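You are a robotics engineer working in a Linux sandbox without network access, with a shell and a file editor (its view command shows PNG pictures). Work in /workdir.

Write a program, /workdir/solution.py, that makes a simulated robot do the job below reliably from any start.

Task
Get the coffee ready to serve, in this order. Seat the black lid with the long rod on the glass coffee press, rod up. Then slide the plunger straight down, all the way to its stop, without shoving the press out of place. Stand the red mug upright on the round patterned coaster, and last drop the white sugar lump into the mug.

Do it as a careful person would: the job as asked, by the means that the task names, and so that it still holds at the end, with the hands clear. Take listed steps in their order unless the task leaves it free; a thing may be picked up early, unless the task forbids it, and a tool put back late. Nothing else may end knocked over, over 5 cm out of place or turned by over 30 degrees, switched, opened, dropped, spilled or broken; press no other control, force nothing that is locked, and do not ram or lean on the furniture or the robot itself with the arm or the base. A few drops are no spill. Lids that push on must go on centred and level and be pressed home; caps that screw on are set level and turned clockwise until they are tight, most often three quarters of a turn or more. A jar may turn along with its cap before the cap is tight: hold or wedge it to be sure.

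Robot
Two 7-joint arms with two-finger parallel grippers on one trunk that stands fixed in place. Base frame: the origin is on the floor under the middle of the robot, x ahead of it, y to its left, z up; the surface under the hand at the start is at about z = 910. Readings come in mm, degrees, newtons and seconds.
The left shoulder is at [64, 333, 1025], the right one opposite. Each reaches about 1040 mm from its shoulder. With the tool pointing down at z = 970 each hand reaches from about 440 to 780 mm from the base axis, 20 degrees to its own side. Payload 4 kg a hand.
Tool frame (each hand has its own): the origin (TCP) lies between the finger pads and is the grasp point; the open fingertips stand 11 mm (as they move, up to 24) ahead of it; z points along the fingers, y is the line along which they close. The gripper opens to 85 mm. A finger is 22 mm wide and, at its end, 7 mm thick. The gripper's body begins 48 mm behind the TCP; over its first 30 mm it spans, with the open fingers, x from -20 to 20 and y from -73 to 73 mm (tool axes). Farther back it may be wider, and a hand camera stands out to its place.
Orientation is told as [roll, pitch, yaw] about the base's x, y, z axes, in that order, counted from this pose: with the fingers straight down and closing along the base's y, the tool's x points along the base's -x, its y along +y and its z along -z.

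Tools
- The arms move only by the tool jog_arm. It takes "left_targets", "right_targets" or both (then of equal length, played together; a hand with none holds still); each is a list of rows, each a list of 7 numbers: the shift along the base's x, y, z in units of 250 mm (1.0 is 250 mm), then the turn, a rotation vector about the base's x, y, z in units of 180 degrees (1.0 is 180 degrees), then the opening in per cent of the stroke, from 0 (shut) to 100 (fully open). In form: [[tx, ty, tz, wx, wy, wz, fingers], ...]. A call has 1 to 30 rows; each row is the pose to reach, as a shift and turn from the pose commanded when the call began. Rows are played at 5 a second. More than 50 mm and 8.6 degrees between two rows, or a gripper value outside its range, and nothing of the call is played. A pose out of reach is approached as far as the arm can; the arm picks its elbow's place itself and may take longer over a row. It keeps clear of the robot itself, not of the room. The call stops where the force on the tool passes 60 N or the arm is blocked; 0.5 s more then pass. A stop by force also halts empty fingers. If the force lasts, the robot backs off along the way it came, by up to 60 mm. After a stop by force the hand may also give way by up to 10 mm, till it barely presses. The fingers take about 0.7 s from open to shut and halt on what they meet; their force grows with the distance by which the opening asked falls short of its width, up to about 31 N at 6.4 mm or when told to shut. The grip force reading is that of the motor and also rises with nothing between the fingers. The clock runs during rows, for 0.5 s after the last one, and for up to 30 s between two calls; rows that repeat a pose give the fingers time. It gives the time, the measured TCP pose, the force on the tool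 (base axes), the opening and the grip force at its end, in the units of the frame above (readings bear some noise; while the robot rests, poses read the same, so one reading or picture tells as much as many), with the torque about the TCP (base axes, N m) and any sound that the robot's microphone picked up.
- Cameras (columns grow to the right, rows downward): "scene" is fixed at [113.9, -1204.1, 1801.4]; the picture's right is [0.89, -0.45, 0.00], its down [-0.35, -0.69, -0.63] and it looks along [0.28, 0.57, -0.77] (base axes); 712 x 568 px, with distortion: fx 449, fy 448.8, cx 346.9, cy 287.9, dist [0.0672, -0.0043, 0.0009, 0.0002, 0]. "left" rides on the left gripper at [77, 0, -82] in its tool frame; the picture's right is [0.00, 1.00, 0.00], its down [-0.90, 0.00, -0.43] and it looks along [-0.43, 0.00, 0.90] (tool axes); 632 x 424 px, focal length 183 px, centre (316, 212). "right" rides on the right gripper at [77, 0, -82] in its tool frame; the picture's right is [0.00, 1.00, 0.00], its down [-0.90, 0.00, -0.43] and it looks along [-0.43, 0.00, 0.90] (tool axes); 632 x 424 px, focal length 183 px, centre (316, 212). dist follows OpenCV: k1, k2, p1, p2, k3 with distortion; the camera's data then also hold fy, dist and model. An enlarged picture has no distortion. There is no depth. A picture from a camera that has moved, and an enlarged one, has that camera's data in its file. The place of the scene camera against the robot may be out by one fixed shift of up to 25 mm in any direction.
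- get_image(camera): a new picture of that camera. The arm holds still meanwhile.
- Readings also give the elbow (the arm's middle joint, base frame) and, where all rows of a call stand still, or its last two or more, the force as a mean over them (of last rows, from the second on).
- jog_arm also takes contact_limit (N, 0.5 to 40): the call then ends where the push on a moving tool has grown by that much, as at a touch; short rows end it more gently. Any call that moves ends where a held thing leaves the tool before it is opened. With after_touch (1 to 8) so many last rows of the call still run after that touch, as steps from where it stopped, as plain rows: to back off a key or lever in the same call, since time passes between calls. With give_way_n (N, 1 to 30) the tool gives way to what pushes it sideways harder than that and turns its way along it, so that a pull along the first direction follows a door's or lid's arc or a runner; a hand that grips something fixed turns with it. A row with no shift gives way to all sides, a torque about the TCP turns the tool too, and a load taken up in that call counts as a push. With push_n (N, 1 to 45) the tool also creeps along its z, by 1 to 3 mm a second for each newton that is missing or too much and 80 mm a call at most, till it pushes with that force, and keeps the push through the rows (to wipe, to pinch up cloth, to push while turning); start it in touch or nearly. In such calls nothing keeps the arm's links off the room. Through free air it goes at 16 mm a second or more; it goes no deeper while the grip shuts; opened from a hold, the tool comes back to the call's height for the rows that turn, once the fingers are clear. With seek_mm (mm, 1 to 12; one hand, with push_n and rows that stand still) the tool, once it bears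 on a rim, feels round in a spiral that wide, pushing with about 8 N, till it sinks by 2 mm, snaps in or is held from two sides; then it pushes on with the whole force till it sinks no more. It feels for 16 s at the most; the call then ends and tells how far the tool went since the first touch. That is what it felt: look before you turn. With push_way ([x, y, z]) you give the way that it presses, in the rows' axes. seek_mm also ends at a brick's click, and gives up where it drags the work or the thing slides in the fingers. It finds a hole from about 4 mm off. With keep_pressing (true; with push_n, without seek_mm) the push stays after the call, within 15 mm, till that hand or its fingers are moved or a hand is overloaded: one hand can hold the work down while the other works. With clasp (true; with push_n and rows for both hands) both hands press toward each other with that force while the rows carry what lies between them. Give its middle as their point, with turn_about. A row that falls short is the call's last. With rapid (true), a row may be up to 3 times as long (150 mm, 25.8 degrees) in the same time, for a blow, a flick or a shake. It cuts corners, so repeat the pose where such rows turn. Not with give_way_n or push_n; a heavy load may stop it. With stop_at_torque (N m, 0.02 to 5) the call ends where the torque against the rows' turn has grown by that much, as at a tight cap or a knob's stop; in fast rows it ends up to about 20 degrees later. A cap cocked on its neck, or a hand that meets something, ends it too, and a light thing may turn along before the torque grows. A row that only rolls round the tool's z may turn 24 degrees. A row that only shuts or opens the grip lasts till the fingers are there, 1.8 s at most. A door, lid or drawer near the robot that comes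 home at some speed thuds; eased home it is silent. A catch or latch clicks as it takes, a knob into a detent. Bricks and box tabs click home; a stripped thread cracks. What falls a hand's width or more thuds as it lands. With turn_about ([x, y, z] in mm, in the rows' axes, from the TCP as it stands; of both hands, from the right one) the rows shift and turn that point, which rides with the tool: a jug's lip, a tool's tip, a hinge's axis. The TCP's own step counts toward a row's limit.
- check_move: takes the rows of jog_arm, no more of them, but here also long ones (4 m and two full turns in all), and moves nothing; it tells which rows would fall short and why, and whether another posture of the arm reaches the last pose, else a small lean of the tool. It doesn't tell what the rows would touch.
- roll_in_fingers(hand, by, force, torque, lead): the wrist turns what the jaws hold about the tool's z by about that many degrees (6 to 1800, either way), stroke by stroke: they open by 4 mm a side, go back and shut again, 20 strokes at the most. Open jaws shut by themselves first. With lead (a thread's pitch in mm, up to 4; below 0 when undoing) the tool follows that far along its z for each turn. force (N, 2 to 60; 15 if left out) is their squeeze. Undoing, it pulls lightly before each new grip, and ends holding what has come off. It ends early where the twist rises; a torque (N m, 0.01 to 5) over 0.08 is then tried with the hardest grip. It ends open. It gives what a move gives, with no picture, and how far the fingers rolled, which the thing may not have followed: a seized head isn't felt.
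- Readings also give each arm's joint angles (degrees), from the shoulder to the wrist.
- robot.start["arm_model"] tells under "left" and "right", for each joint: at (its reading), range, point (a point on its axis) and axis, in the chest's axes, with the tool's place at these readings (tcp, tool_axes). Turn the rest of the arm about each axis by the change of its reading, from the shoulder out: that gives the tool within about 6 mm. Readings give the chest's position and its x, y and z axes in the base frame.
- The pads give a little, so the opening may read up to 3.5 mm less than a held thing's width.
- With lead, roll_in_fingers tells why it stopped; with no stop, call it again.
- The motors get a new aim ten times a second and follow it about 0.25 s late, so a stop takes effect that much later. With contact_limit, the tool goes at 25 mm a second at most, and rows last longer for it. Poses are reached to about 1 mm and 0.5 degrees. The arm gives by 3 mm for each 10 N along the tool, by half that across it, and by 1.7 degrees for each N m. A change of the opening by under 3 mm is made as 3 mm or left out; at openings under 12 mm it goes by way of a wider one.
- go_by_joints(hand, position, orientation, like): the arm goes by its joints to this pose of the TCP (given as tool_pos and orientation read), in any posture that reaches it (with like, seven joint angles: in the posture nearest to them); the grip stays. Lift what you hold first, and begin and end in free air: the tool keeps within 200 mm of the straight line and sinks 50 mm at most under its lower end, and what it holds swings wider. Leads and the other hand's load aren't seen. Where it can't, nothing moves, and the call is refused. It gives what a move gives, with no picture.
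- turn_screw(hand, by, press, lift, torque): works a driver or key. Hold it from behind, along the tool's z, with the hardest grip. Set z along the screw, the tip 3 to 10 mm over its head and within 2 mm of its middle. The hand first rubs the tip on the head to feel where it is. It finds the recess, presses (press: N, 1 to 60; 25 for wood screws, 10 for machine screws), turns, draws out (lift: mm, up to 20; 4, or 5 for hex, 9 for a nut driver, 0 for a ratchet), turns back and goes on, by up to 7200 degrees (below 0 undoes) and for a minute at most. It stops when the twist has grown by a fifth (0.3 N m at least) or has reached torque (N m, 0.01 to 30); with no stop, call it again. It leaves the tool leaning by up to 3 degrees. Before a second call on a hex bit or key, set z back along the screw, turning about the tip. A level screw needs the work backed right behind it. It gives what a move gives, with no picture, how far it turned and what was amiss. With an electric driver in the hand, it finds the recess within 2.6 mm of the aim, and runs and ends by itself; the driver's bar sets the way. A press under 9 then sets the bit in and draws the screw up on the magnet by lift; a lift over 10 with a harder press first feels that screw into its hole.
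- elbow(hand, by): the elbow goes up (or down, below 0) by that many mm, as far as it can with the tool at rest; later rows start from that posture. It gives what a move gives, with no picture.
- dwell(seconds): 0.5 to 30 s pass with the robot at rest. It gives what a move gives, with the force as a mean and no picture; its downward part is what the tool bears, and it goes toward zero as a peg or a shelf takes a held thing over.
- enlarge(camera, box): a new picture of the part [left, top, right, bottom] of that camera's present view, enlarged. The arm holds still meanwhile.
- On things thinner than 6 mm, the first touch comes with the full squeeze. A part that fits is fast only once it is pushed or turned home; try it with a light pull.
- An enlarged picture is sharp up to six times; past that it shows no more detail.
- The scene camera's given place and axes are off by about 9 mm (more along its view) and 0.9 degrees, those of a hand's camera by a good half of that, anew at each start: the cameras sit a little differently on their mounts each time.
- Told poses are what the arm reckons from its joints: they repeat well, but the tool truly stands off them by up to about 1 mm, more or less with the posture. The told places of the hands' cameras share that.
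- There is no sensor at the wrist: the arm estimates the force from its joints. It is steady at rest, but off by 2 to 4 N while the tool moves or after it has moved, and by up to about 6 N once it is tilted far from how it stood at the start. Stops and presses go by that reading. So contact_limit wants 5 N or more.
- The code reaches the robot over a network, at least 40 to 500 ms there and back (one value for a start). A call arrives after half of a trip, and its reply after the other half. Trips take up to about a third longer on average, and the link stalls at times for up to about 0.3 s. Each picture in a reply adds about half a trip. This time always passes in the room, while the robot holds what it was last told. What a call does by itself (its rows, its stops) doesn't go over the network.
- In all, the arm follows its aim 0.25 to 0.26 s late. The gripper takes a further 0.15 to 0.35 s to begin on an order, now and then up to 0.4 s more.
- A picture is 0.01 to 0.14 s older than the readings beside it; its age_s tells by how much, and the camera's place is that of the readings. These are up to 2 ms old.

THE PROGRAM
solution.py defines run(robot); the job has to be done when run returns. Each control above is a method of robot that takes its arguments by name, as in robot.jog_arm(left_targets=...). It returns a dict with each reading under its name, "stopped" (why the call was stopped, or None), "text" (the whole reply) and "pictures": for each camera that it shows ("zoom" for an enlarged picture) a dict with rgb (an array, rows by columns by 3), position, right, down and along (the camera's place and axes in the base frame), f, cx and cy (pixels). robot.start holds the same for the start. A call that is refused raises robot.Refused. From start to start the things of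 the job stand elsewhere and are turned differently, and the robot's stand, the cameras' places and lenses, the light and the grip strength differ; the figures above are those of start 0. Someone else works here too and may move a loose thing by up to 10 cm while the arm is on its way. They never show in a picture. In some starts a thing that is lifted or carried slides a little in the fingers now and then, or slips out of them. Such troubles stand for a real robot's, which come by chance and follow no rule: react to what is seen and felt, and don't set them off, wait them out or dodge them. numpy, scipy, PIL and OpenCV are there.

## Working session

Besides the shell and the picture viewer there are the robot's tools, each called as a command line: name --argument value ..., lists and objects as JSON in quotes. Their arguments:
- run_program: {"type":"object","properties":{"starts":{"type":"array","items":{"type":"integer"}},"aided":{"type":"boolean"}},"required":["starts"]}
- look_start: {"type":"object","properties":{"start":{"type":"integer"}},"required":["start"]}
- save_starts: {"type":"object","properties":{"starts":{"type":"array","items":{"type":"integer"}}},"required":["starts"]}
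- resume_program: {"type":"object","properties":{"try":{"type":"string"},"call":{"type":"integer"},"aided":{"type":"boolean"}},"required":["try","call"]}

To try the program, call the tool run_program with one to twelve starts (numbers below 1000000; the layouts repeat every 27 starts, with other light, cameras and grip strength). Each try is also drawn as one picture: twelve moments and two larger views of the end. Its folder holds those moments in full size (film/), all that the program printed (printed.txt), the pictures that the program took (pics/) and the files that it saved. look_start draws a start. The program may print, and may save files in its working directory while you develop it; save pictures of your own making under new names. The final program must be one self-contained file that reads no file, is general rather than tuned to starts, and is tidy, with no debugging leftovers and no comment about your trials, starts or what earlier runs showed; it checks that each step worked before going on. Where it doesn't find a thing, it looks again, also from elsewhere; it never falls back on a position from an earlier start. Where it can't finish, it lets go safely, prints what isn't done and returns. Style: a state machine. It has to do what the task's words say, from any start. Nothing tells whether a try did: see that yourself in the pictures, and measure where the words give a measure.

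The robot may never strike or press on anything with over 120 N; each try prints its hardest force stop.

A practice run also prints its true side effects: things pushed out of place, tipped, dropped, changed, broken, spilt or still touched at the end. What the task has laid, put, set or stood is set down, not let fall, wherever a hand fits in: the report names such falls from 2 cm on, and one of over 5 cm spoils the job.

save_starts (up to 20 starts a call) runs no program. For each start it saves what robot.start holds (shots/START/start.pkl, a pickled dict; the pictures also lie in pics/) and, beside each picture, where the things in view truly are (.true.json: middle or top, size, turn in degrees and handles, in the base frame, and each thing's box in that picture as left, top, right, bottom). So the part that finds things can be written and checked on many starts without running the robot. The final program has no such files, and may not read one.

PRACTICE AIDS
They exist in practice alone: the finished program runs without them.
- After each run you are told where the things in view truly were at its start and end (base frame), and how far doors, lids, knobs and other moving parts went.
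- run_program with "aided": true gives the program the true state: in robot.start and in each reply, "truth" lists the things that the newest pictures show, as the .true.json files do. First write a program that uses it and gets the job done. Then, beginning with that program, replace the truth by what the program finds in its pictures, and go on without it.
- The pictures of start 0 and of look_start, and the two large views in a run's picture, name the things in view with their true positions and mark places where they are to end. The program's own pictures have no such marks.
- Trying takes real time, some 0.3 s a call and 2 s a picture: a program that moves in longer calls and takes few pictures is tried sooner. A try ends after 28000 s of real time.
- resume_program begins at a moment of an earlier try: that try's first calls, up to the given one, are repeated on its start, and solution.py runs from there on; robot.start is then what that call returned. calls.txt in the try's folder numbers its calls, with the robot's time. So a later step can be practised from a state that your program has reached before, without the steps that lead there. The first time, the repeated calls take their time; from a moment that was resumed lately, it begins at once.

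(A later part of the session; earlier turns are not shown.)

```bash
cd /workdir && cat src/p5.py
```

```text
# ------------------------------------------------------------------ the job

SEATED = COUNTER + PRESS_HEIGHT - LID_SKIRT      # height of the lid's base on the press
CARRY = 40.0                                     # a load that slides down still clears flat things
ROD_GRIP, MUG_GRIP = 113.0, 76.0                 # heights of the grips above the things' bases
SUGAR_OPENING = 42.0                             # the fingers go around the lump this far open
SCORES = {"lid": (lid_score, 0.3), "press": (press_score, 0.3), "mug": (mug_score, 0.45),
          "coaster": (coaster_score, 0.45), "sugar": (sugar_score, 0.15)}
TOPS = {"lid": 110.0, "press": 150.0, "mug": 90.0, "coaster": 50.0, "sugar": 30.0}
# Radius that a thing covers on the map, and the height up to which it may show there.
FOOTPRINTS = {"lid": (70, np.inf), "press": (72, np.inf), "mug": (62, np.inf),
              "coaster": (58, COUNTER + 150), "sugar": (25, COUNTER + 80)}
# Openings between which the shut fingers hold a thing properly.
GRIP_WIDTHS = {"lid": (ROD_WIDTH - 1.5, ROD_WIDTH + 4),
               "mug": (2 * MUG_RADIUS - 6, 2 * MUG_RADIUS + 4),
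               "sugar": (SUGAR_HEIGHT - 3, SUGAR_WIDTH + 4)}

# What is held: the pose it was taken in, and its middle and its bulk in the tool frame.
Load = namedtuple("Load", "name home width middle balls")


class State(Enum):
    """The states in their order; the value names what the state brings about."""

    GET_READY = "look over the counter"
    PICK_LID = "pick up the lid"
    SEAT_LID = "seat the lid on the press"
    PLUNGE = "slide the plunger down"
    PICK_MUG = "pick up the mug"
    PLACE_MUG = "stand the mug on the coaster"
    CHECK_MUG = "see the mug standing on the coaster"
    PICK_SUGAR = "pick up the sugar"
    DROP_SUGAR = "drop the sugar into the mug"
    CHECK_SUGAR = "see the sugar in the mug"
    DONE = "done"


# Where to go on after a setback, if not in the same state.
FALL_BACK = {State.SEAT_LID: State.PICK_LID, State.PLACE_MUG: State.PICK_MUG,
             State.DROP_SUGAR: State.CHECK_MUG}
MOST_VISITS = 10


def fingertip(heading, tilt, opening):
    """From the TCP to the lowest edge of the fingertips."""
    return tool_axes(heading, tilt) @ [-11, 0, 24 - 13 * (opening / STROKE) ** 2.5]


class Job:
    """The states of the job; each does one step, checks it and returns the next state."""

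    def __init__(self, robot):
        self.robot = robot
        self.mount = Mount()
        self.arm = self.room = self.planner = None
        self.views = []           # recent wide pictures from the hand
        self.leads = {}           # likely places of each thing, from the last survey
        self.places = {}          # measured places
        self.brim = None          # middle of the lid's brim as it stands
        self.handle = 0.0         # bearing of the mug's handle
        self.mug_base = COUNTER   # height on which the mug stands
        self.sugar_faces = 0.0    # bearing of the lump's faces
        self.press_view = None    # the open press from above
        self.knob_top = None      # set once the lid is on the press
        self.sugar_taken = False
        self.load = None
        self.trail = []           # the poses through which the load has been carried
        self.target = None        # the pose in which the load is to be let go
        self.surveys = 0

    # ---- looking

    def view_of(self, picture):
        return View(picture, self.mount, (self.arm.place, self.arm.axes), self.arm.opening)

    def look(self, picture=None):
        picture = picture or self.robot.get_image(camera=self.arm.side)["pictures"][self.arm.side]
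        if len(self.views) < 6:
            self.mount.calibrate(picture)
        view = self.view_of(picture)
        if not self.load and self.mount.quality > 0.5:
            self.room.carve(view)
        self.views.append(view)
        return view

    def zoom(self, view, point, radius):
        """An enlarged picture of what lies within `radius` mm of a point in a wide view."""
        size = np.array(view.light.shape[::-1])
        half = view.f * radius / np.linalg.norm(point - view.pose()[0])
        half = np.clip(half, size[1] / 12, size[1] / 2) * size / size[1]
        middle = np.clip(view.project(point), half, size - half)
        box = np.r_[middle - half, middle + half].round().astype(int).tolist()
        return self.view_of(self.robot.enlarge(camera=self.arm.side, box=box)["pictures"]["zoom"])

    def look_down(self, place, height, aside=0, keenness=0.5):
        """Bring the camera over a place, or `aside` short of it, as nearly as is safe, and look."""
        self.open_hand()
        options = []
        for back, swing, tilt, rise in product((0, 20, 40, 60, 100, 150, 210, 280),
                                               range(-60, 61, 15), range(15, 66, 10), (0, 60, 120)):
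            heading = self.arm.outward(place) + swing
            slant = np.degrees(np.arctan2(back, height + rise - COUNTER))
            if back >= aside and -22 < slant - (tilt - 25) < 25:
                camera = at_height(place, height + rise) - back * unit(heading)
                pose = pose_of(camera - tool_axes(heading, tilt) @ Mount.ORIGIN, heading, tilt)
                cost = keenness * back + rise / 4 + abs(swing) / 5 + abs(tilt - 30) / 4
                options.append((cost, [pose]))
        self.travel(self.choose(options, "look from")[0])
        return self.look()

    def measure(self, name, view, guess):
        """Find a thing exactly in a view from above, up to 130 mm from the guess."""
        score, least = (band_score, 0.4) if name == "press" else SCORES[name]
        grid = Grid(guess, 240, 2)
        scores = score([view], grid) * (grid.distance(guess) < 130)
        found = peaks(scores, grid, least)
        for place in [guess, *found] if name in self.places else [*found, guess]:
            place = getattr(self, "measure_" + name)(view, place)
            if place is not None:
                self.places[name] = at_height(place, COUNTER)
                self.leads.pop(name, None)
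                self.room.clear(place, *FOOTPRINTS[name])
                return True
        return False

    def lid_brim(self, view, guess):
        """The middle of the lid's brim in space, from its place and size in an enlarged view."""
        close = self.zoom(view, guess, 80)
        fits = [fit_circle(close, close.light, guess + UP * dz, LID_RADIUS, 8, 0.12, True)
                for dz in (-15, 0, 15)]
        best = max(fits, key=lambda fit: fit.support)
        return best.centre if best.support > 0.5 else None

    def measure_lid(self, view, place):
        brim = self.lid_brim(view, at_height(place, COUNTER + LID_BRIM + 5))
        if brim is None or not -6 < brim[2] - COUNTER - LID_BRIM < 45:
            return None
        self.brim = brim
        return brim

    def measure_press(self, view, place):
        band = at_height(place, COUNTER + BAND_TOP)
        close = self.zoom(view, band, 70)
        fit = fit_circle(close, np.log(close.light + 0.15), band, BAND_RADIUS, 5, 0.25)
        if fit.support < 0.5:
            return None
        self.press_view, self.knob_top = view, None
        return fit.centre

    @staticmethod
    def mug_rim(view, guess):
        """The middle of the mug's rim in space."""
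        fit = fit_circle(view, view.red, guess, MUG_BORE, 8, any_height=True)
        return fit.centre if fit.support > 0.7 else None

    def measure_mug(self, view, place):
        rim = self.mug_rim(view, at_height(place, COUNTER + MUG_HEIGHT + COASTER_HEIGHT / 2))
        if rim is None or not -5 < rim[2] - COUNTER - MUG_HEIGHT < COASTER_HEIGHT + 5:
            return None
        views = [v for v in self.views[-2:] if v is view or self.shows_mug(v, rim)]
        handle, clarity = handle_bearing(views, rim - MUG_HEIGHT * UP)
        if clarity > 0.15:
            self.handle = handle
        elif "mug" not in self.places or apart(self.places["mug"], rim) > 10:
            return None
        self.mug_base = rim[2] - MUG_HEIGHT
        self.room.clear(rim + 62 * unit(self.handle), 30)
        return rim

    def shows_mug(self, view, rim):
        seen = self.mug_rim(view, rim)
        return seen is not None and apart(seen, rim) < 4

    def measure_coaster(self, view, place):
        grid = Grid(place, 50, 0.5)
        pink = view.plan(view.red - view.yellow, grid, COUNTER + COASTER_HEIGHT)
        pink = np.nan_to_num(pink)
        for _ in range(6):
            heart = pink * (grid.distance(place) < 16)
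            weight = (heart - 0.5 * heart.max()).clip(0) + 1e-9
            place = np.tensordot(weight, grid.xy) / weight.sum()
        grid = Grid(place, 100, 2)
        score = np.nan_to_num(coaster_score([view], grid))[grid.distance(place) < 4]
        return place if score.max() > 0.3 else None

    def coaster_under_mug(self):
        """The middle of the covered coaster, from the near half of its brown edge."""
        mug = self.places["mug"]
        close = self.zoom(self.look_down(mug, COUNTER + 230, aside=140), mug, 70)
        camera = at_height(close.pose()[0], COUNTER)
        near = close.disc(camera, apart(camera, mug))
        fit = fit_circle(close, np.where(near, -close.yellow, np.nan), mug, COASTER_RADIUS, 10)
        print("under", round(fit.support, 2), round(apart(fit.centre, mug), 1))
        return fit.centre if fit.support > 0.5 else None

    def measure_sugar(self, view, place):
        top = at_height(place, COUNTER + SUGAR_HEIGHT)
        lump = fit_lump(self.zoom(view, top, 45), top, 12)
        if lump is None:
            return None
        self.sugar_faces = lump.bearing
        return lump.centre

    def sugar_in_mug(self, view):
        rim = at_height(self.places["mug"], self.mug_base + MUG_HEIGHT)
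        floor = rim - MUG_DEPTH * UP
        close = self.zoom(view, floor, 45)
        inside = close.disc(rim, MUG_BORE - 1.5) & close.disc(floor, MUG_FLOOR_RADIUS - 1.5)
        return fit_lump(close, floor + (SUGAR_HEIGHT + 2) * UP, 28, inside) is not None

    def survey(self):
        """Look along the counter from several places and note where each thing may be."""
        first = len(self.views) if self.surveys else 0
        spots = self.room.spots(self.surveys)
        self.surveys += 1
        if apart(spots[-1], self.arm.place) < apart(spots[0], self.arm.place):
            spots = spots[::-1]
        for spot in spots:
            with suppress(Blocked):
                self.look_down(spot, COUNTER + 400)
                self.room.find_edge()
        if len(self.views) == first:
            raise Blocked("there is no clear way to look over the counter")
        grid = Grid(spots.mean(0), 690, 3)
        self.leads = {}
        for name, (score, least) in SCORES.items():
            scores = score(self.views[first:], grid) * self.room.work_area(grid)
            self.leads[name] = peaks(scores, grid, least)

    def locate(self, name):
        """Go and look at a thing from above; search the counter anew if it is not there."""
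        for round_ in range(4):
            if round_:
                self.survey()
            others = [place for other, place in self.places.items()
                      if other != name and {name, other} != {"mug", "coaster"}]
            guesses = [self.places[name]] if name in self.places else []
            guesses += [lead for lead in self.leads.get(name, [])
                        if all(apart(lead, place) > 45 for place in others)]
            for guess in guesses:
                if self.measure(name, self.look_down(guess, COUNTER + TOPS[name] + 200), guess):
                    return self.places[name]
            self.places.pop(name, None)
        raise Missing(f"the {name} is not to be seen")

    def still_there(self, name, pose):
        """Measure a thing anew from a pose over it; tells whether it has kept its place."""
        before, opening = self.places[name], self.arm.asked
        self.travel(pose)
        if not self.measure(name, self.look(), before) and apart(self.locate(name), before) < 8:
            self.arm.grip(opening)
            self.travel(pose)
        return apart(self.places[name], before) < 8

    # ---- moving

    def posts(self, *left_out):
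        """The things of the job as upright cylinders for the arm to keep away from."""
        shapes = {"lid": [(52, 42), (14, KNOB_TOP)], "mug": [(42, MUG_HEIGHT + COASTER_HEIGHT)],
                  "press": [(50, PRESS_HEIGHT)]}
        if self.knob_top:
            shapes["press"] = [(52, PRESS_HEIGHT + 20), (14, self.knob_top - COUNTER)]
            if "lid" not in self.places:
                del shapes["lid"]
        posts = []
        for name, parts in shapes.items():
            known = [self.places[name]] if name in self.places else self.leads.get(name, [])[:1]
            if known and name not in left_out and not (self.load and self.load.name == name):
                posts += [Post(known[0], radius, COUNTER + top) for radius, top in parts]
                if name == "mug" and name in self.places:
                    posts.append(Post(known[0] + 60 * unit(self.handle), 20, COUNTER + 85))
        return posts

    def balls(self, opening=None):
        balls = hand_balls(self.arm.opening if opening is None else opening)
        return np.concatenate([balls, self.load.balls]) if self.load else balls

    def choose(self, options, purpose, *left_out, opening=None):
        _, poses = self.planner.choose(options, self.posts(*left_out), self.balls(opening))
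        if poses is None:
            raise Blocked(f"there is no safe pose to {purpose}")
        return poses

    def follow(self, waypoints):
        """Go through free air, in short pieces so that the arm keeps its planned posture."""
        for end in waypoints:
            start, end = self.arm.unwound(self.arm.pose), self.arm.unwound(end)
            pieces = int(np.ceil(np.linalg.norm((end - start) * [1, 1, 1, 5, 5]) / 200 - 0.03))
            for pose in np.linspace(start, end, pieces + 1)[1:]:
                self.arm.move(pose, step=22.0 if self.load else 36.0)
                self.feel_load()
                self.arm.arrange(pose)
            self.trail.append(end)

    def travel(self, goal):
        self.follow(self.planner.route(self.arm.pose, goal, self.posts(), self.balls()))
        self.arm.settle(goal)
        self.feel_load()

    def carry_up(self, goal, distance):
        """Keep the load low until `distance` from a high goal, so that it cannot fall far."""
        low, options = self.load.home[2] + CARRY, []
        for place in goal[:3] + distance * unit(np.arange(0.0, 360.0, 15.0)):
            pose = pose_of(place, self.arm.outward(place) + self.arm.swing(goal), goal[4])
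            options.append((apart(place, self.load.home) / 4, [raised(pose, low - pose[2]), pose]))
        for pose in (*self.choose(options, f"lift the {self.load.name}"), goal):
            self.travel(pose)
< truncated lines 309-428 >
...    if apart(self.places["lid"], self.places["press"]) < LID_RADIUS:
                return self.note_lid_on_press()
        for name in ("lid", "press"):
            self.locate(name)
        for _ in range(4):
            lid, press = self.places["lid"], self.places["press"]
            grip, self.target = self.plan_carry("lid", [
                (4 * abs(tilt - 35), self.headings(lid, COUNTER + ROD_GRIP, tilt, (0, 100)),
                 self.headings(press, SEATED + ROD_GRIP, tilt, (0, 80)))
                for tilt in (32, 35, 38)])
            if (self.still_there("press", self.target)
                    and self.still_there("lid", raised(grip, 100))):
                break
        else:
            raise Setback("the lid and the press do not stay in their places")
        lid = self.places["lid"]
        grip[:2] = lid[:2]
        self.arm.settle(raised(grip, 90))
        self.reach_around("lid", grip)
        if self.measure_lid(self.look(), lid) is None or apart(self.brim, lid) > 3:
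            raise Setback("the lid is not between the fingers")
        disc = [[*(lid + 28 * unit(a) + 25 * UP), 25] for a in range(0, 360, 60)]
        self.take("lid", self.brim, disc)
        return State.SEAT_LID

    def press_unmoved(self, view):
        """The lid hides the glass, but the tip of its handle must be where it was, if it shows."""
        before, now = (press_handle_marks(v, self.places["press"]) for v in (self.press_view, view))
        handle = ndimage.uniform_filter1d(np.nan_to_num(before), 3, mode="wrap").argmax()
        print("unmoved", handle, before[handle].round(2), now[handle].round(2))
        return not (before[handle] > 0.3 and now[handle] < 0.35 * before[handle])

    def hanging_brim(self, view):
        """Measure the lid in the fingers. It may have moved up its rod, but not to a side."""
        expected = self.load_middle()
        brim = self.lid_brim(view, expected)
        if brim is None or apart(brim, expected) > 5 or abs(brim[2] - expected[2]) > 12:
            raise Setback("the lid has shifted in the fingers")
        return brim

    def enters(self, brim, opening):
        """Dip the hanging lid a little into an opening; False if it catches on the rim."""
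        rod = brim - self.arm.place
        on_rim = opening - rod * (1 + LID_BRIM / np.linalg.norm(rod))
        for height in (10, 3):
            self.arm.jog(on_rim + height * UP, self.arm.axes, step=5.0, rests=3)
        self.arm.lower(on_rim - 5 * UP, 12)
        brim = self.hanging_brim(self.look())
        self.load = self.load._replace(middle=(brim - self.arm.place) @ self.arm.axes)
        return brim[2] < opening[2] + LID_BRIM - 2.5

    def seat_lid(self):
        """The lid has about a millimetre of play in the glass; it is never dragged on the rim."""
        rim = at_height(self.places["press"], COUNTER + PRESS_HEIGHT)
        hover = raised(self.target, 35)
        self.carry_up(raised(hover, 22), 125)
        self.hanging_brim(self.look())
        for nudge in (0, 0, *unit(np.array([0, 180, 90, 270]))):
            self.arm.move(hover, step=8.0, rests=2)
            self.feel_load()
            view = self.look()
            brim = self.hanging_brim(view)
            if not self.press_unmoved(view):
                raise Setback("the press no longer stands where it was measured")
            if self.enters(brim, rim + nudge):
                return self.press_home()
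        raise Setback("the lid does not go into the glass")

    def press_home(self):
        """Push on until the rod slides through the lid, which shows that the press bears it."""
        rest = self.load_middle()[2] - SEATED - LID_BRIM
        self.arm.lower(self.arm.aim - (rest + 7) * UP, 14)
        if abs(self.hanging_brim(self.look())[2] - SEATED - LID_BRIM) > 4:
            raise Setback("the lid does not come to rest on the press")
        self.let_go(SEATED + KNOB_TOP + 35 - self.arm.place[2])
        return self.note_lid_on_press()

    def note_lid_on_press(self):
        self.knob_top = SEATED + KNOB_TOP
        del self.places["lid"]
        return State.PLUNGE

    def lid_is_seated(self):
        """Look from where the hand is, and if need be from above, for the lid on the press."""
        seat = at_height(self.places["press"], SEATED + LID_BRIM)
        for aside in (None, 0, 100):
            view = self.look() if aside is None else self.look_down(seat, seat[2] + 330, aside)
            grid = Grid(seat, 180, 2)
            cover = grid.ring_mean(view.plan(darkness(view), grid, seat[2]), 0, 48)
            for guess in [seat] + peaks(cover * (grid.distance(seat) < 110), grid, 0.9):
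                brim = self.lid_brim(view, at_height(guess, seat[2]))
                if brim is not None and abs(brim[2] - seat[2]) < 4:
                    self.places["press"] = at_height(brim, COUNTER)
                    self.room.clear(brim, *FOOTPRINTS["press"])
                    return True
        return False

    def plunge(self):
        """Push the knob straight down with the shut fingertips until it stops."""
        options, knob = [], at_height(self.places["press"], SEATED + KNOB_TOP - PLUNGER_TRAVEL)
        for swing, tilt in product(range(-80, 81, 5), range(25, 61, 5)):
            heading = self.arm.outward(knob) + swing
            stop = pose_of(knob - fingertip(heading, tilt, 0), heading, tilt)
            options.append((abs(swing) / 6 + abs(tilt - 35),
                            [stop, raised(stop, PLUNGER_TRAVEL + 14)]))
        stop, top = self.choose(options, "push the plunger", "press")
        self.travel(top)
        if not self.lid_is_seated():
            return State.PICK_LID
        if apart(self.places["press"], knob) > 8:
            return State.PLUNGE
        stop[:2] += (self.places["press"] - knob)[:2]
        self.travel(raised(stop, PLUNGER_TRAVEL + 14))
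        self.arm.grip(0)
        self.arm.lower(raised(stop, 15), 35)
        sliding = self.arm.force[2]
        for _ in range(3):
            felt = self.arm.lower(raised(stop, -10), 15) or self.arm.force[2] > sliding + 8
            if felt and self.arm.place[2] < stop[2] + 4:
                break
        else:
            raise Setback("the plunger's stop was not felt where it should be")
        self.knob_top = SEATED + KNOB_TOP - PLUNGER_TRAVEL
        self.arm.move(raised(stop, 90), step=15.0)
        self.arm.grip(STROKE)
        return State.PICK_MUG if self.lid_is_seated() else State.PICK_LID

    def handle_cost(self, heading, tilt):
        """The mug's handle must lie ahead of the fingertips, or behind them under the hand."""
        angle = abs(wrap(self.handle - heading))
        spare = max(56 - angle, angle - 119 - 0.35 * tilt if tilt <= 60 else -1)
        return 2 * max(12 - spare, 0) if spare >= 0 else np.inf

    def pick_mug(self):
        if "coaster" not in self.places:
            self.locate("coaster")
        self.locate("mug")
        for _ in range(4):
            mug, handle, coaster = self.places["mug"], self.handle, self.places["coaster"]
            grip, _ = self.plan_carry("mug", [
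                (abs(tilt - 35) / 2,
                 self.headings(mug, self.mug_base + MUG_GRIP, tilt, (0, 70), self.handle_cost),
                 self.headings(coaster, COUNTER + COASTER_HEIGHT + MUG_GRIP, tilt, (0, 50)))
                for tilt in range(20, 77, 4)])
            if self.still_there("mug", raised(grip, 70)) and abs(wrap(self.handle - handle)) < 10:
                break
        else:
            raise Setback("the mug does not stay in its place")
        mug = at_height(self.places["mug"], self.mug_base)
        grip[:3] = mug + MUG_GRIP * UP
        self.reach_around("mug", grip)
        if not self.shows_mug(self.look(), mug + MUG_HEIGHT * UP):
            raise Setback("the mug is not between the fingers")
        body = [[*(mug + 45 * UP), 48], [*(mug + 58 * unit(self.handle) + 48 * UP), 28]]
        self.take("mug", mug + MUG_HEIGHT * UP, body)
        return State.PLACE_MUG

    def sight_coaster(self):
        """With the mug in the hand, stop short of the coaster and measure it past the rim."""
        tilt, low = self.load.home[4], COUNTER + MUG_GRIP + CARRY
        ahead, _, above = tool_axes(0.0, tilt) @ Mount.ORIGIN
        to_coaster, to_rim = above + MUG_GRIP + CARRY, above + MUG_GRIP - MUG_HEIGHT
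        hidden = ahead + (MUG_RADIUS - ahead) * to_coaster / to_rim
        for extra in (60, 130, 200):
            coaster, options = self.places["coaster"], []
            for swing, side in product(range(-80, 81, 10), range(-45, 46, 15)):
                heading = self.arm.outward(coaster) + swing
                place = at_height(coaster, low) - (hidden + extra) * unit(heading + side)
                options.append((abs(swing) / 6 + abs(side) / 4 + apart(place, self.arm.place) / 10,
                                [pose_of(place, heading, tilt)]))
            self.travel(self.choose(options, "see the coaster from")[0])
            if self.measure("coaster", self.look(), coaster):
                return self.places["coaster"]
        del self.places["coaster"]
        raise Setback("the coaster is no longer in sight")

    def hanging_base(self):
        """The middle of the held mug's base, from its rim and its floor: it may hang askew."""
        view = self.look()
        rim = self.mug_rim(view, self.load_middle())
        if rim is None:
            raise Setback("the mug has shifted in the fingers")
        floor = fit_circle(view, np.log(view.light + 0.05), rim - MUG_DEPTH * UP,
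                           MUG_FLOOR_RADIUS, 15, any_height=True)
        axis = rim - floor.centre if floor.support > 0.7 else UP
        return rim - MUG_HEIGHT * axis / np.linalg.norm(axis)

    def place_mug(self):
        coaster = self.sight_coaster()
        pose = self.choose(self.headings(coaster, COUNTER + COASTER_HEIGHT + MUG_GRIP,
                                         self.load.home[4], (0, 50)), "set the mug down")[0]
        self.travel(raised(pose, CARRY - COASTER_HEIGHT))
        pose[:3] = coaster + COASTER_HEIGHT * UP + self.arm.place - self.hanging_base()
        self.arm.settle(raised(pose, 12))
        self.set_down(pose[:3])
        self.places["mug"] = coaster
        self.handle += pose[3] - self.load.home[3]
        self.let_go(55)
        return State.CHECK_MUG

    def check_mug(self):
        self.locate("mug")
        coaster = self.coaster_under_mug()
        if coaster is None or apart(coaster, self.places["mug"]) > 10:
            print("The mug does not stand on the middle of the coaster.")
            return State.PICK_MUG
        return State.CHECK_SUGAR if self.sugar_taken else State.PICK_SUGAR

    def pick_sugar(self):
        self.locate("sugar")
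        for _ in range(4):
            sugar, options = self.places["sugar"], []
            outward = self.arm.outward(sugar)
            for quarter, skew, tilt in product(range(4), range(-15, 16, 5), range(5, 61, 5)):
                swing = wrap(self.sugar_faces + 90 * quarter + skew - outward)
                if abs(swing) <= 100:
                    pose = self.pinch(sugar, outward + swing, tilt)
                    options.append((abs(swing) / 8 + abs(skew) + abs(tilt - 15) / 2,
                                    [pose, raised(pose, 70)]))
            grip = self.choose(options, "pick up the sugar", opening=SUGAR_OPENING)[0]
            self.arm.grip(SUGAR_OPENING)
            if self.still_there("sugar", raised(grip, 70)):
                break
        else:
            raise Setback("the sugar does not stay in its place")
        self.reach_around("sugar", self.pinch(self.places["sugar"], *grip[3:]))
        self.take("sugar", self.places["sugar"])
        self.sugar_taken = True
        return State.DROP_SUGAR

    @staticmethod
    def pinch(sugar, heading, tilt):
        """The pose in which the pads, just clear of the counter, cover most of the lump."""
        slope = np.tan(np.radians(tilt))
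        ahead = (min(22 * np.cos(np.radians(tilt)), 8 / slope) - 8 * slope) / 2
        edge = sugar - ahead * unit(heading) + 2 * UP
        return pose_of(edge - fingertip(heading, tilt, SUGAR_WIDTH), heading, tilt)

    def drop_sugar(self):
        """Let go of the lump with the fingertips a little way down in the mug."""
        rim, options = at_height(self.places["mug"], self.mug_base + MUG_HEIGHT), []
        for swing, tilt in product(range(-60, 61, 10), range(10, 71, 5)):
            heading = self.arm.outward(rim) + swing
            tip, depth = fingertip(heading, tilt, SUGAR_WIDTH), 28 * np.cos(np.radians(tilt))
            edges = [rim + ahead * unit(heading) + height * UP for ahead, height in
                     ((-tilt / 2, 25), (tilt / 4 - 10, 25), (tilt / 4 - 10, -depth))]
            options.append((abs(swing) / 6 + tilt / 2,
                            [pose_of(edge - tip, heading, tilt) for edge in edges]))
        short, over, inside = self.choose(options, "reach into the mug", "mug")
        self.carry_up(short, 100)
        self.confirm_rim(rim)
        self.arm.move(over, step=12.0)
        self.arm.lower(inside, 7)
        self.feel_load()
        self.confirm_rim(rim)
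        self.let_go(over[2] - inside[2] + 20, self.load.width + 10)
        return State.CHECK_MUG

    def confirm_rim(self, rim):
        """The shut fingers hide much of the mug, but the far part of its rim shows."""
        view = self.look()
        fit = fit_circle(view, view.red, rim, MUG_BORE, 8)
        print("rim", round(fit.support, 2), round(apart(fit.centre, rim), 1))
        if fit.support < 0.45 or apart(fit.centre, rim) > 6:
            raise Setback("the mug is not below the sugar")

    def check_sugar(self):
        mug = self.places["mug"]
        views = (self.look_down(mug, COUNTER + height, keenness=3) for height in (260, 330, 220))
        if not any(map(self.sugar_in_mug, views)):
            print("The sugar is not seen in the mug.")
            return State.PICK_SUGAR
        self.look_down(mug, COUNTER + 380, aside=200)
        return State.DONE


def run(robot):
    job, state, visits, setback = Job(robot), State.GET_READY, Counter(), None
    while state is not State.DONE and visits[state] < MOST_VISITS:
        visits[state] += 1
        try:
            if isinstance(setback, Blocked):
                job.survey()
            state, setback = getattr(job, state.name.lower())(), None
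        except (Setback, robot.Refused, cv2.error, ValueError) as error:
            print(f"Could not {state.value}: {error}")
            if job.arm:
                job.recover(SUGAR_OPENING if "SUGAR" in state.name else STROKE)
            state, setback = FALL_BACK.get(state, state), error
            if isinstance(setback, Missing):
                break
    steps = list(State)
    left = [step.value for step in steps[steps.index(state):-1]]
    print("Not done: " + "; ".join(left) if left else "The coffee is ready.")
```

```bash
cd /workdir && sed -n 305,432p src/p5.py; cat dev/harness.py; cat dev/sum.sh
```

```text
            pose = pose_of(place, self.arm.outward(place) + self.arm.swing(goal), goal[4])
            options.append((apart(place, self.load.home) / 4, [raised(pose, low - pose[2]), pose]))
        for pose in (*self.choose(options, f"lift the {self.load.name}"), goal):
            self.travel(pose)

    def open_hand(self):
        if self.arm.asked < STROKE:
            self.arm.grip(STROKE)

    def holds_load(self):
        lost = "left the tool" in (self.arm.reply.get("stopped") or "")
        return bool(self.load) and self.arm.opening > 0.6 * self.load.width and not lost

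    def feel_load(self):
        if self.load and not self.holds_load():
            raise Setback(f"the {self.load.name} has slipped out of the fingers")

    def reach_around(self, name, pose):
        """Lower the open fingers around a thing."""
        self.arm.settle(raised(pose, min(self.arm.place[2] - pose[2], 45)))
        if self.arm.lower(pose, 8) and self.arm.place[2] > pose[2] + 3:
            raise Setback(f"the fingers met something on their way down to the {name}")

    def take(self, name, middle, balls=()):
        """Shut the fingers on a thing and lift it to carrying height."""
        pose, width = self.arm.pose, self.arm.grip(0)
        if not GRIP_WIDTHS[name][0] < width < GRIP_WIDTHS[name][1]:
            raise Setback(f"the fingers shut to {width:.0f} mm, not on the {name}")
        balls = np.array(balls, float).reshape(-1, 4)
        balls[:, :3] = (balls[:, :3] - self.arm.place) @ self.arm.axes
        self.load = Load(name, pose, width, (middle - self.arm.place) @ self.arm.axes, balls)
        self.trail = [raised(pose, CARRY)]
        self.arm.move(self.trail[0], step=12.0, rests=2)
        self.feel_load()

    def load_middle(self):
        return self.arm.place + self.arm.axes @ self.load.middle

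    def let_go(self, rise, opening=STROKE):
        """Open the fingers clear of what they hold and draw them straight up."""
        self.arm.grip(opening)
        self.load = None
        self.arm.move(raised(self.arm.pose, rise), step=15.0)

    def set_down(self, place):
        """Lower the load until it stands, with the TCP at about the given place."""
        for _ in range(3):
            if not self.arm.lower(place - 5 * UP, 7) or self.arm.place[2] < place[2] + 4:
                break

    def recover(self, opening):
        """After a setback: take back what is still held, set it down, let go and rise clear."""
        if self.holds_load():
            with suppress(Setback, self.robot.Refused):
                self.follow(self.trail[::-1])
        if self.holds_load():
            self.set_down(at_height(self.arm.place, self.load.home[2]))
        if self.load:
            self.places[self.load.name] = at_height(self.load_middle(), COUNTER)
        elif self.arm.opening < 2:
            self.arm.jog(self.arm.aim + 30 * UP, self.arm.axes)
        self.arm.grip(opening)
        self.load = None
        rise = np.clip(COUNTER + 380 - self.arm.place[2], 0, 100)
        self.arm.jog(self.arm.aim + rise * UP, self.arm.axes, step=15.0)

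    # ---- states

    def get_ready(self):
        """See on which side the things stand, and bring that side's hand over the counter."""
        grid = Grid(self.robot.start["chest position"], 1200, 4)
        scene, seen = self.robot.start["pictures"]["scene"], []
        for _ in range(3):
            views = [View(scene)]
            seen = [place for score in (mug_score, coaster_score) for place in
                    peaks(score(views, grid) * (grid.xy[..., 0] > 150), grid, 0.7, 1)]
            if seen:
                break
            scene = self.robot.get_image(camera="scene")["pictures"]["scene"]
        if not seen:
            raise Setback("the scene camera shows neither the mug nor the coaster")
        sides = ["left", "right"] if seen[0][1] > 0 else ["right", "left"]
        arm, idle = (Arm(self.robot, side) for side in sides)
        self.arm, self.room = arm, Room(arm.shoulder, [arm.shoulder, arm.place, idle.place])
        self.planner = Planner(arm, self.room)
        self.look(self.robot.start["pictures"][arm.side])

        idle.jog(np.array([300, 200 * idle.sign, 1220]), idle.axes, step=45.0)
        outward = arm.outward(np.mean([p for p in seen if apart(p, seen[0]) < 700], 0))
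        home = pose_of(at_height(arm.shoulder + 400 * unit(outward), COUNTER + 315), outward, 25)
        arm.jog(home[:3], turn(UP * (outward - arm.outward(arm.place))) @ arm.axes, step=40.0)
        arm.arrange(home)
        for tilt in (25, 45):
            arm.settle(pose_of(home[:3], outward, tilt))
            self.look()
        for view in self.views:
            self.room.carve(view)
        self.room.find_edge()
        self.survey()
        return State.PICK_LID

    def plan_carry(self, name, ways):
        """Choose a grip and a release from ways of (cost, grips, releases), one for each tilt."""
        plans, posts, balls = [], self.posts(name), hand_balls(STROKE)
        for cost, grips, releases in ways:
            first, grip = self.planner.choose(grips, posts, balls)
            second, release = self.planner.choose(releases, posts, balls)
            plans.append((cost + first + second, grip, release))
        cost, grip, release = min(plans, key=lambda plan: plan[0])
        if not np.isfinite(cost):
            raise Blocked(f"there is no safe way to carry the {name}")
        return grip[0], release[0]

    def headings(self, place, z, tilt, rises, cost=lambda heading, tilt: 0):
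        """Options for the TCP over a place, turned either way from straight outward."""
        outward = self.arm.outward(place)
        return [(abs(swing) / 6 + cost(outward + swing, tilt),
                 [pose_of(at_height(place, z + rise), outward + swing, tilt) for rise in rises])
                for swing in range(-80, 81, 4)]

    def pick_lid(self):
        """Measure the press from the very pose that will seat the lid, then grip the rod."""
        if {"lid", "press"} <= set(self.places):
            if apart(self.places["lid"], self.places["press"]) < LID_RADIUS:
                return self.note_lid_on_press()
        for name in ("lid", "press"):
            self.locate(name)
        for _ in range(4):


# ---- dev harness (not part of the final program)
import pickle as _pk, time as _tm, traceback as _tb
_run = run
def run(robot):
    L = open('log.txt', 'w'); REC = []; T = {}; J = [None]; now = [0]
    def log(*a): print(f'{now[0]:.0f}', *a, file=L, flush=True)
    np.set_printoptions(precision=1, suppress=True, linewidth=200)
    NM = {'cafetiere lid': ('lid', 0), 'cafetiere': ('press', 24.5), 'mug': ('mug', 19.5), 'coaster': ('coaster', 0), 'sugar lump': ('sugar', 0), 'cafetiere plunger': ('rod', 0)}
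    def tr(r):
        for t in r.get('truth', []) or []:
            if t['name'] in NM:
                k, off = NM[t['name']]; p = np.array(t['centre']) - off * unit(float(t.get('yaw', 0)))
                if k in T and np.linalg.norm(p - T[k]) > 2 and not (J[0] and J[0].load and J[0].load.name in (k, 'lid')): log('TRUTH moved', k, T[k], '->', p)
                T[k] = p; T[k + '_yaw'] = t.get('yaw')
    tr(robot.start)
    class P:
        Refused = robot.Refused; start = robot.start
        def __getattr__(s, n):
            def f(**k):
                r = getattr(robot, n)(**k); tr(r); now[0] = r.get('time_s', now[0])
                if J[0] and J[0].arm and n in ('jog_arm', 'go_by_joints'):
                    h = J[0].arm.side
                    log('   ', n[:3], np.array(r[h + '_tool_pos']), 'F', np.array(r[h + '_wrist_force']).round(), 'w', r[h + '_grip_width'], 'q', np.array(r[h + '_joint angles']).round().astype(int), k.get('contact_limit', ''), r['stopped'] or '', *[l for l in r['text'].split('\n') if 'sound' in l or 'heard' in l])
                return r
            return f
    def wrapm(cls, n, after):
        o = getattr(cls, n)
        def f(s, *a, **k):
            if cls is Job: J[0] = s
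            if after is None: log('==', n)
            r = o(s, *a, **k)
            if after: after(s, r, *a)
            return r
        f.__name__ = n; setattr(cls, n, f)
    for n in 'get_ready pick_lid seat_lid plunge pick_mug place_mug check_mug pick_sugar drop_sugar check_sugar recover'.split(): wrapm(Job, n, None)
    def rec(s, v, pic):
        REC.append(dict(pic=dict(pic), tool=v.tool, w=s.arm.opening, T=dict(T), load=s.load and s.load.name, mount=s.mount.offset.copy(), t=now[0])); log('pic', len(REC) - 1, s.arm.pose, f'f{pic["f"]:.0f}', f'q{s.mount.quality:.2f}')
    wrapm(Job, 'view_of', rec)
    wrapm(Job, 'measure', lambda s, r, n, v, g: log('measure', n, r, s.places.get(n), 'err', (s.places[n] - T[n])[:2] if r and n in T else None))
    wrapm(Job, 'survey', lambda s, r: log('leads', {k: [(p.round().tolist(), round(apart(p, T[k])) if k in T else None) for p in v] for k, v in s.leads.items()}))
    wrapm(Job, 'lid_brim', lambda s, r, v, g: log('brim', r, 'err', None if r is None or 'lid' not in T else r - T['lid'] + [0, 0, 3], 'lid-press', T['lid'] - T['press'] if 'press' in T and 'lid' in T else None))
    wrapm(Planner, 'route', lambda s, r, *a: log('route', *r))
    wrapm(Job, 'sugar_in_mug', lambda s, r, v: (REC[-1].update(tag='inmug'), log('inmug', r, 'off', round(apart(v.pose()[0], s.places['mug'])), T.get('sugar'))))
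    oi = Setback.__init__
    def si(s, *a): oi(s, *a); log('SETBACK', *a)
    Setback.__init__ = si
    import builtins; globals()["print"] = lambda *a, **k: builtins.print(*a, **k) if k or not a[0] in ("unmoved", "under", "lump", "rim") else log(*a)
    try: _run(P())
    except Exception: log(_tb.format_exc()); print('CRASH', _tb.format_exc()[-300:])
    log('cpu', _tm.process_time())
    for r in REC: r['pic']['rgb'] = cv2.imencode('.png', r['pic']['rgb'])[1]
    _pk.dump(dict(rec=REC, side=J[0].arm and J[0].arm.side, room=J[0].room and (J[0].room.heights, J[0].room.ceiling, J[0].room.grid.corner)), open('rec.pkl', 'wb'))
#!/bin/bash
for d in /workdir/runs/$1*; do echo "## $(basename $d): $(grep -h -E "TRUTH moved (press|mug|coaster|sugar|lid)|unmoved|under|lump| rim |inmug|SETBACK|heard|Error|measure [a-z]* False|leads" $d/log.txt | sed -E 's/leads.*/survey/; s/ +/ /g; s/ jog .*(heard.*)/ \1/; s/TRUTH moved/MOVED/; s/(measure [a-z]* False).*/\1/; s/(inmug [A-Za-z]* off [0-9]*).*/\1/' | cut -c1-70 | uniq -f1 | head -${2:-20} | cut -d' ' -f2- | tr '\n' '|')"; done
```

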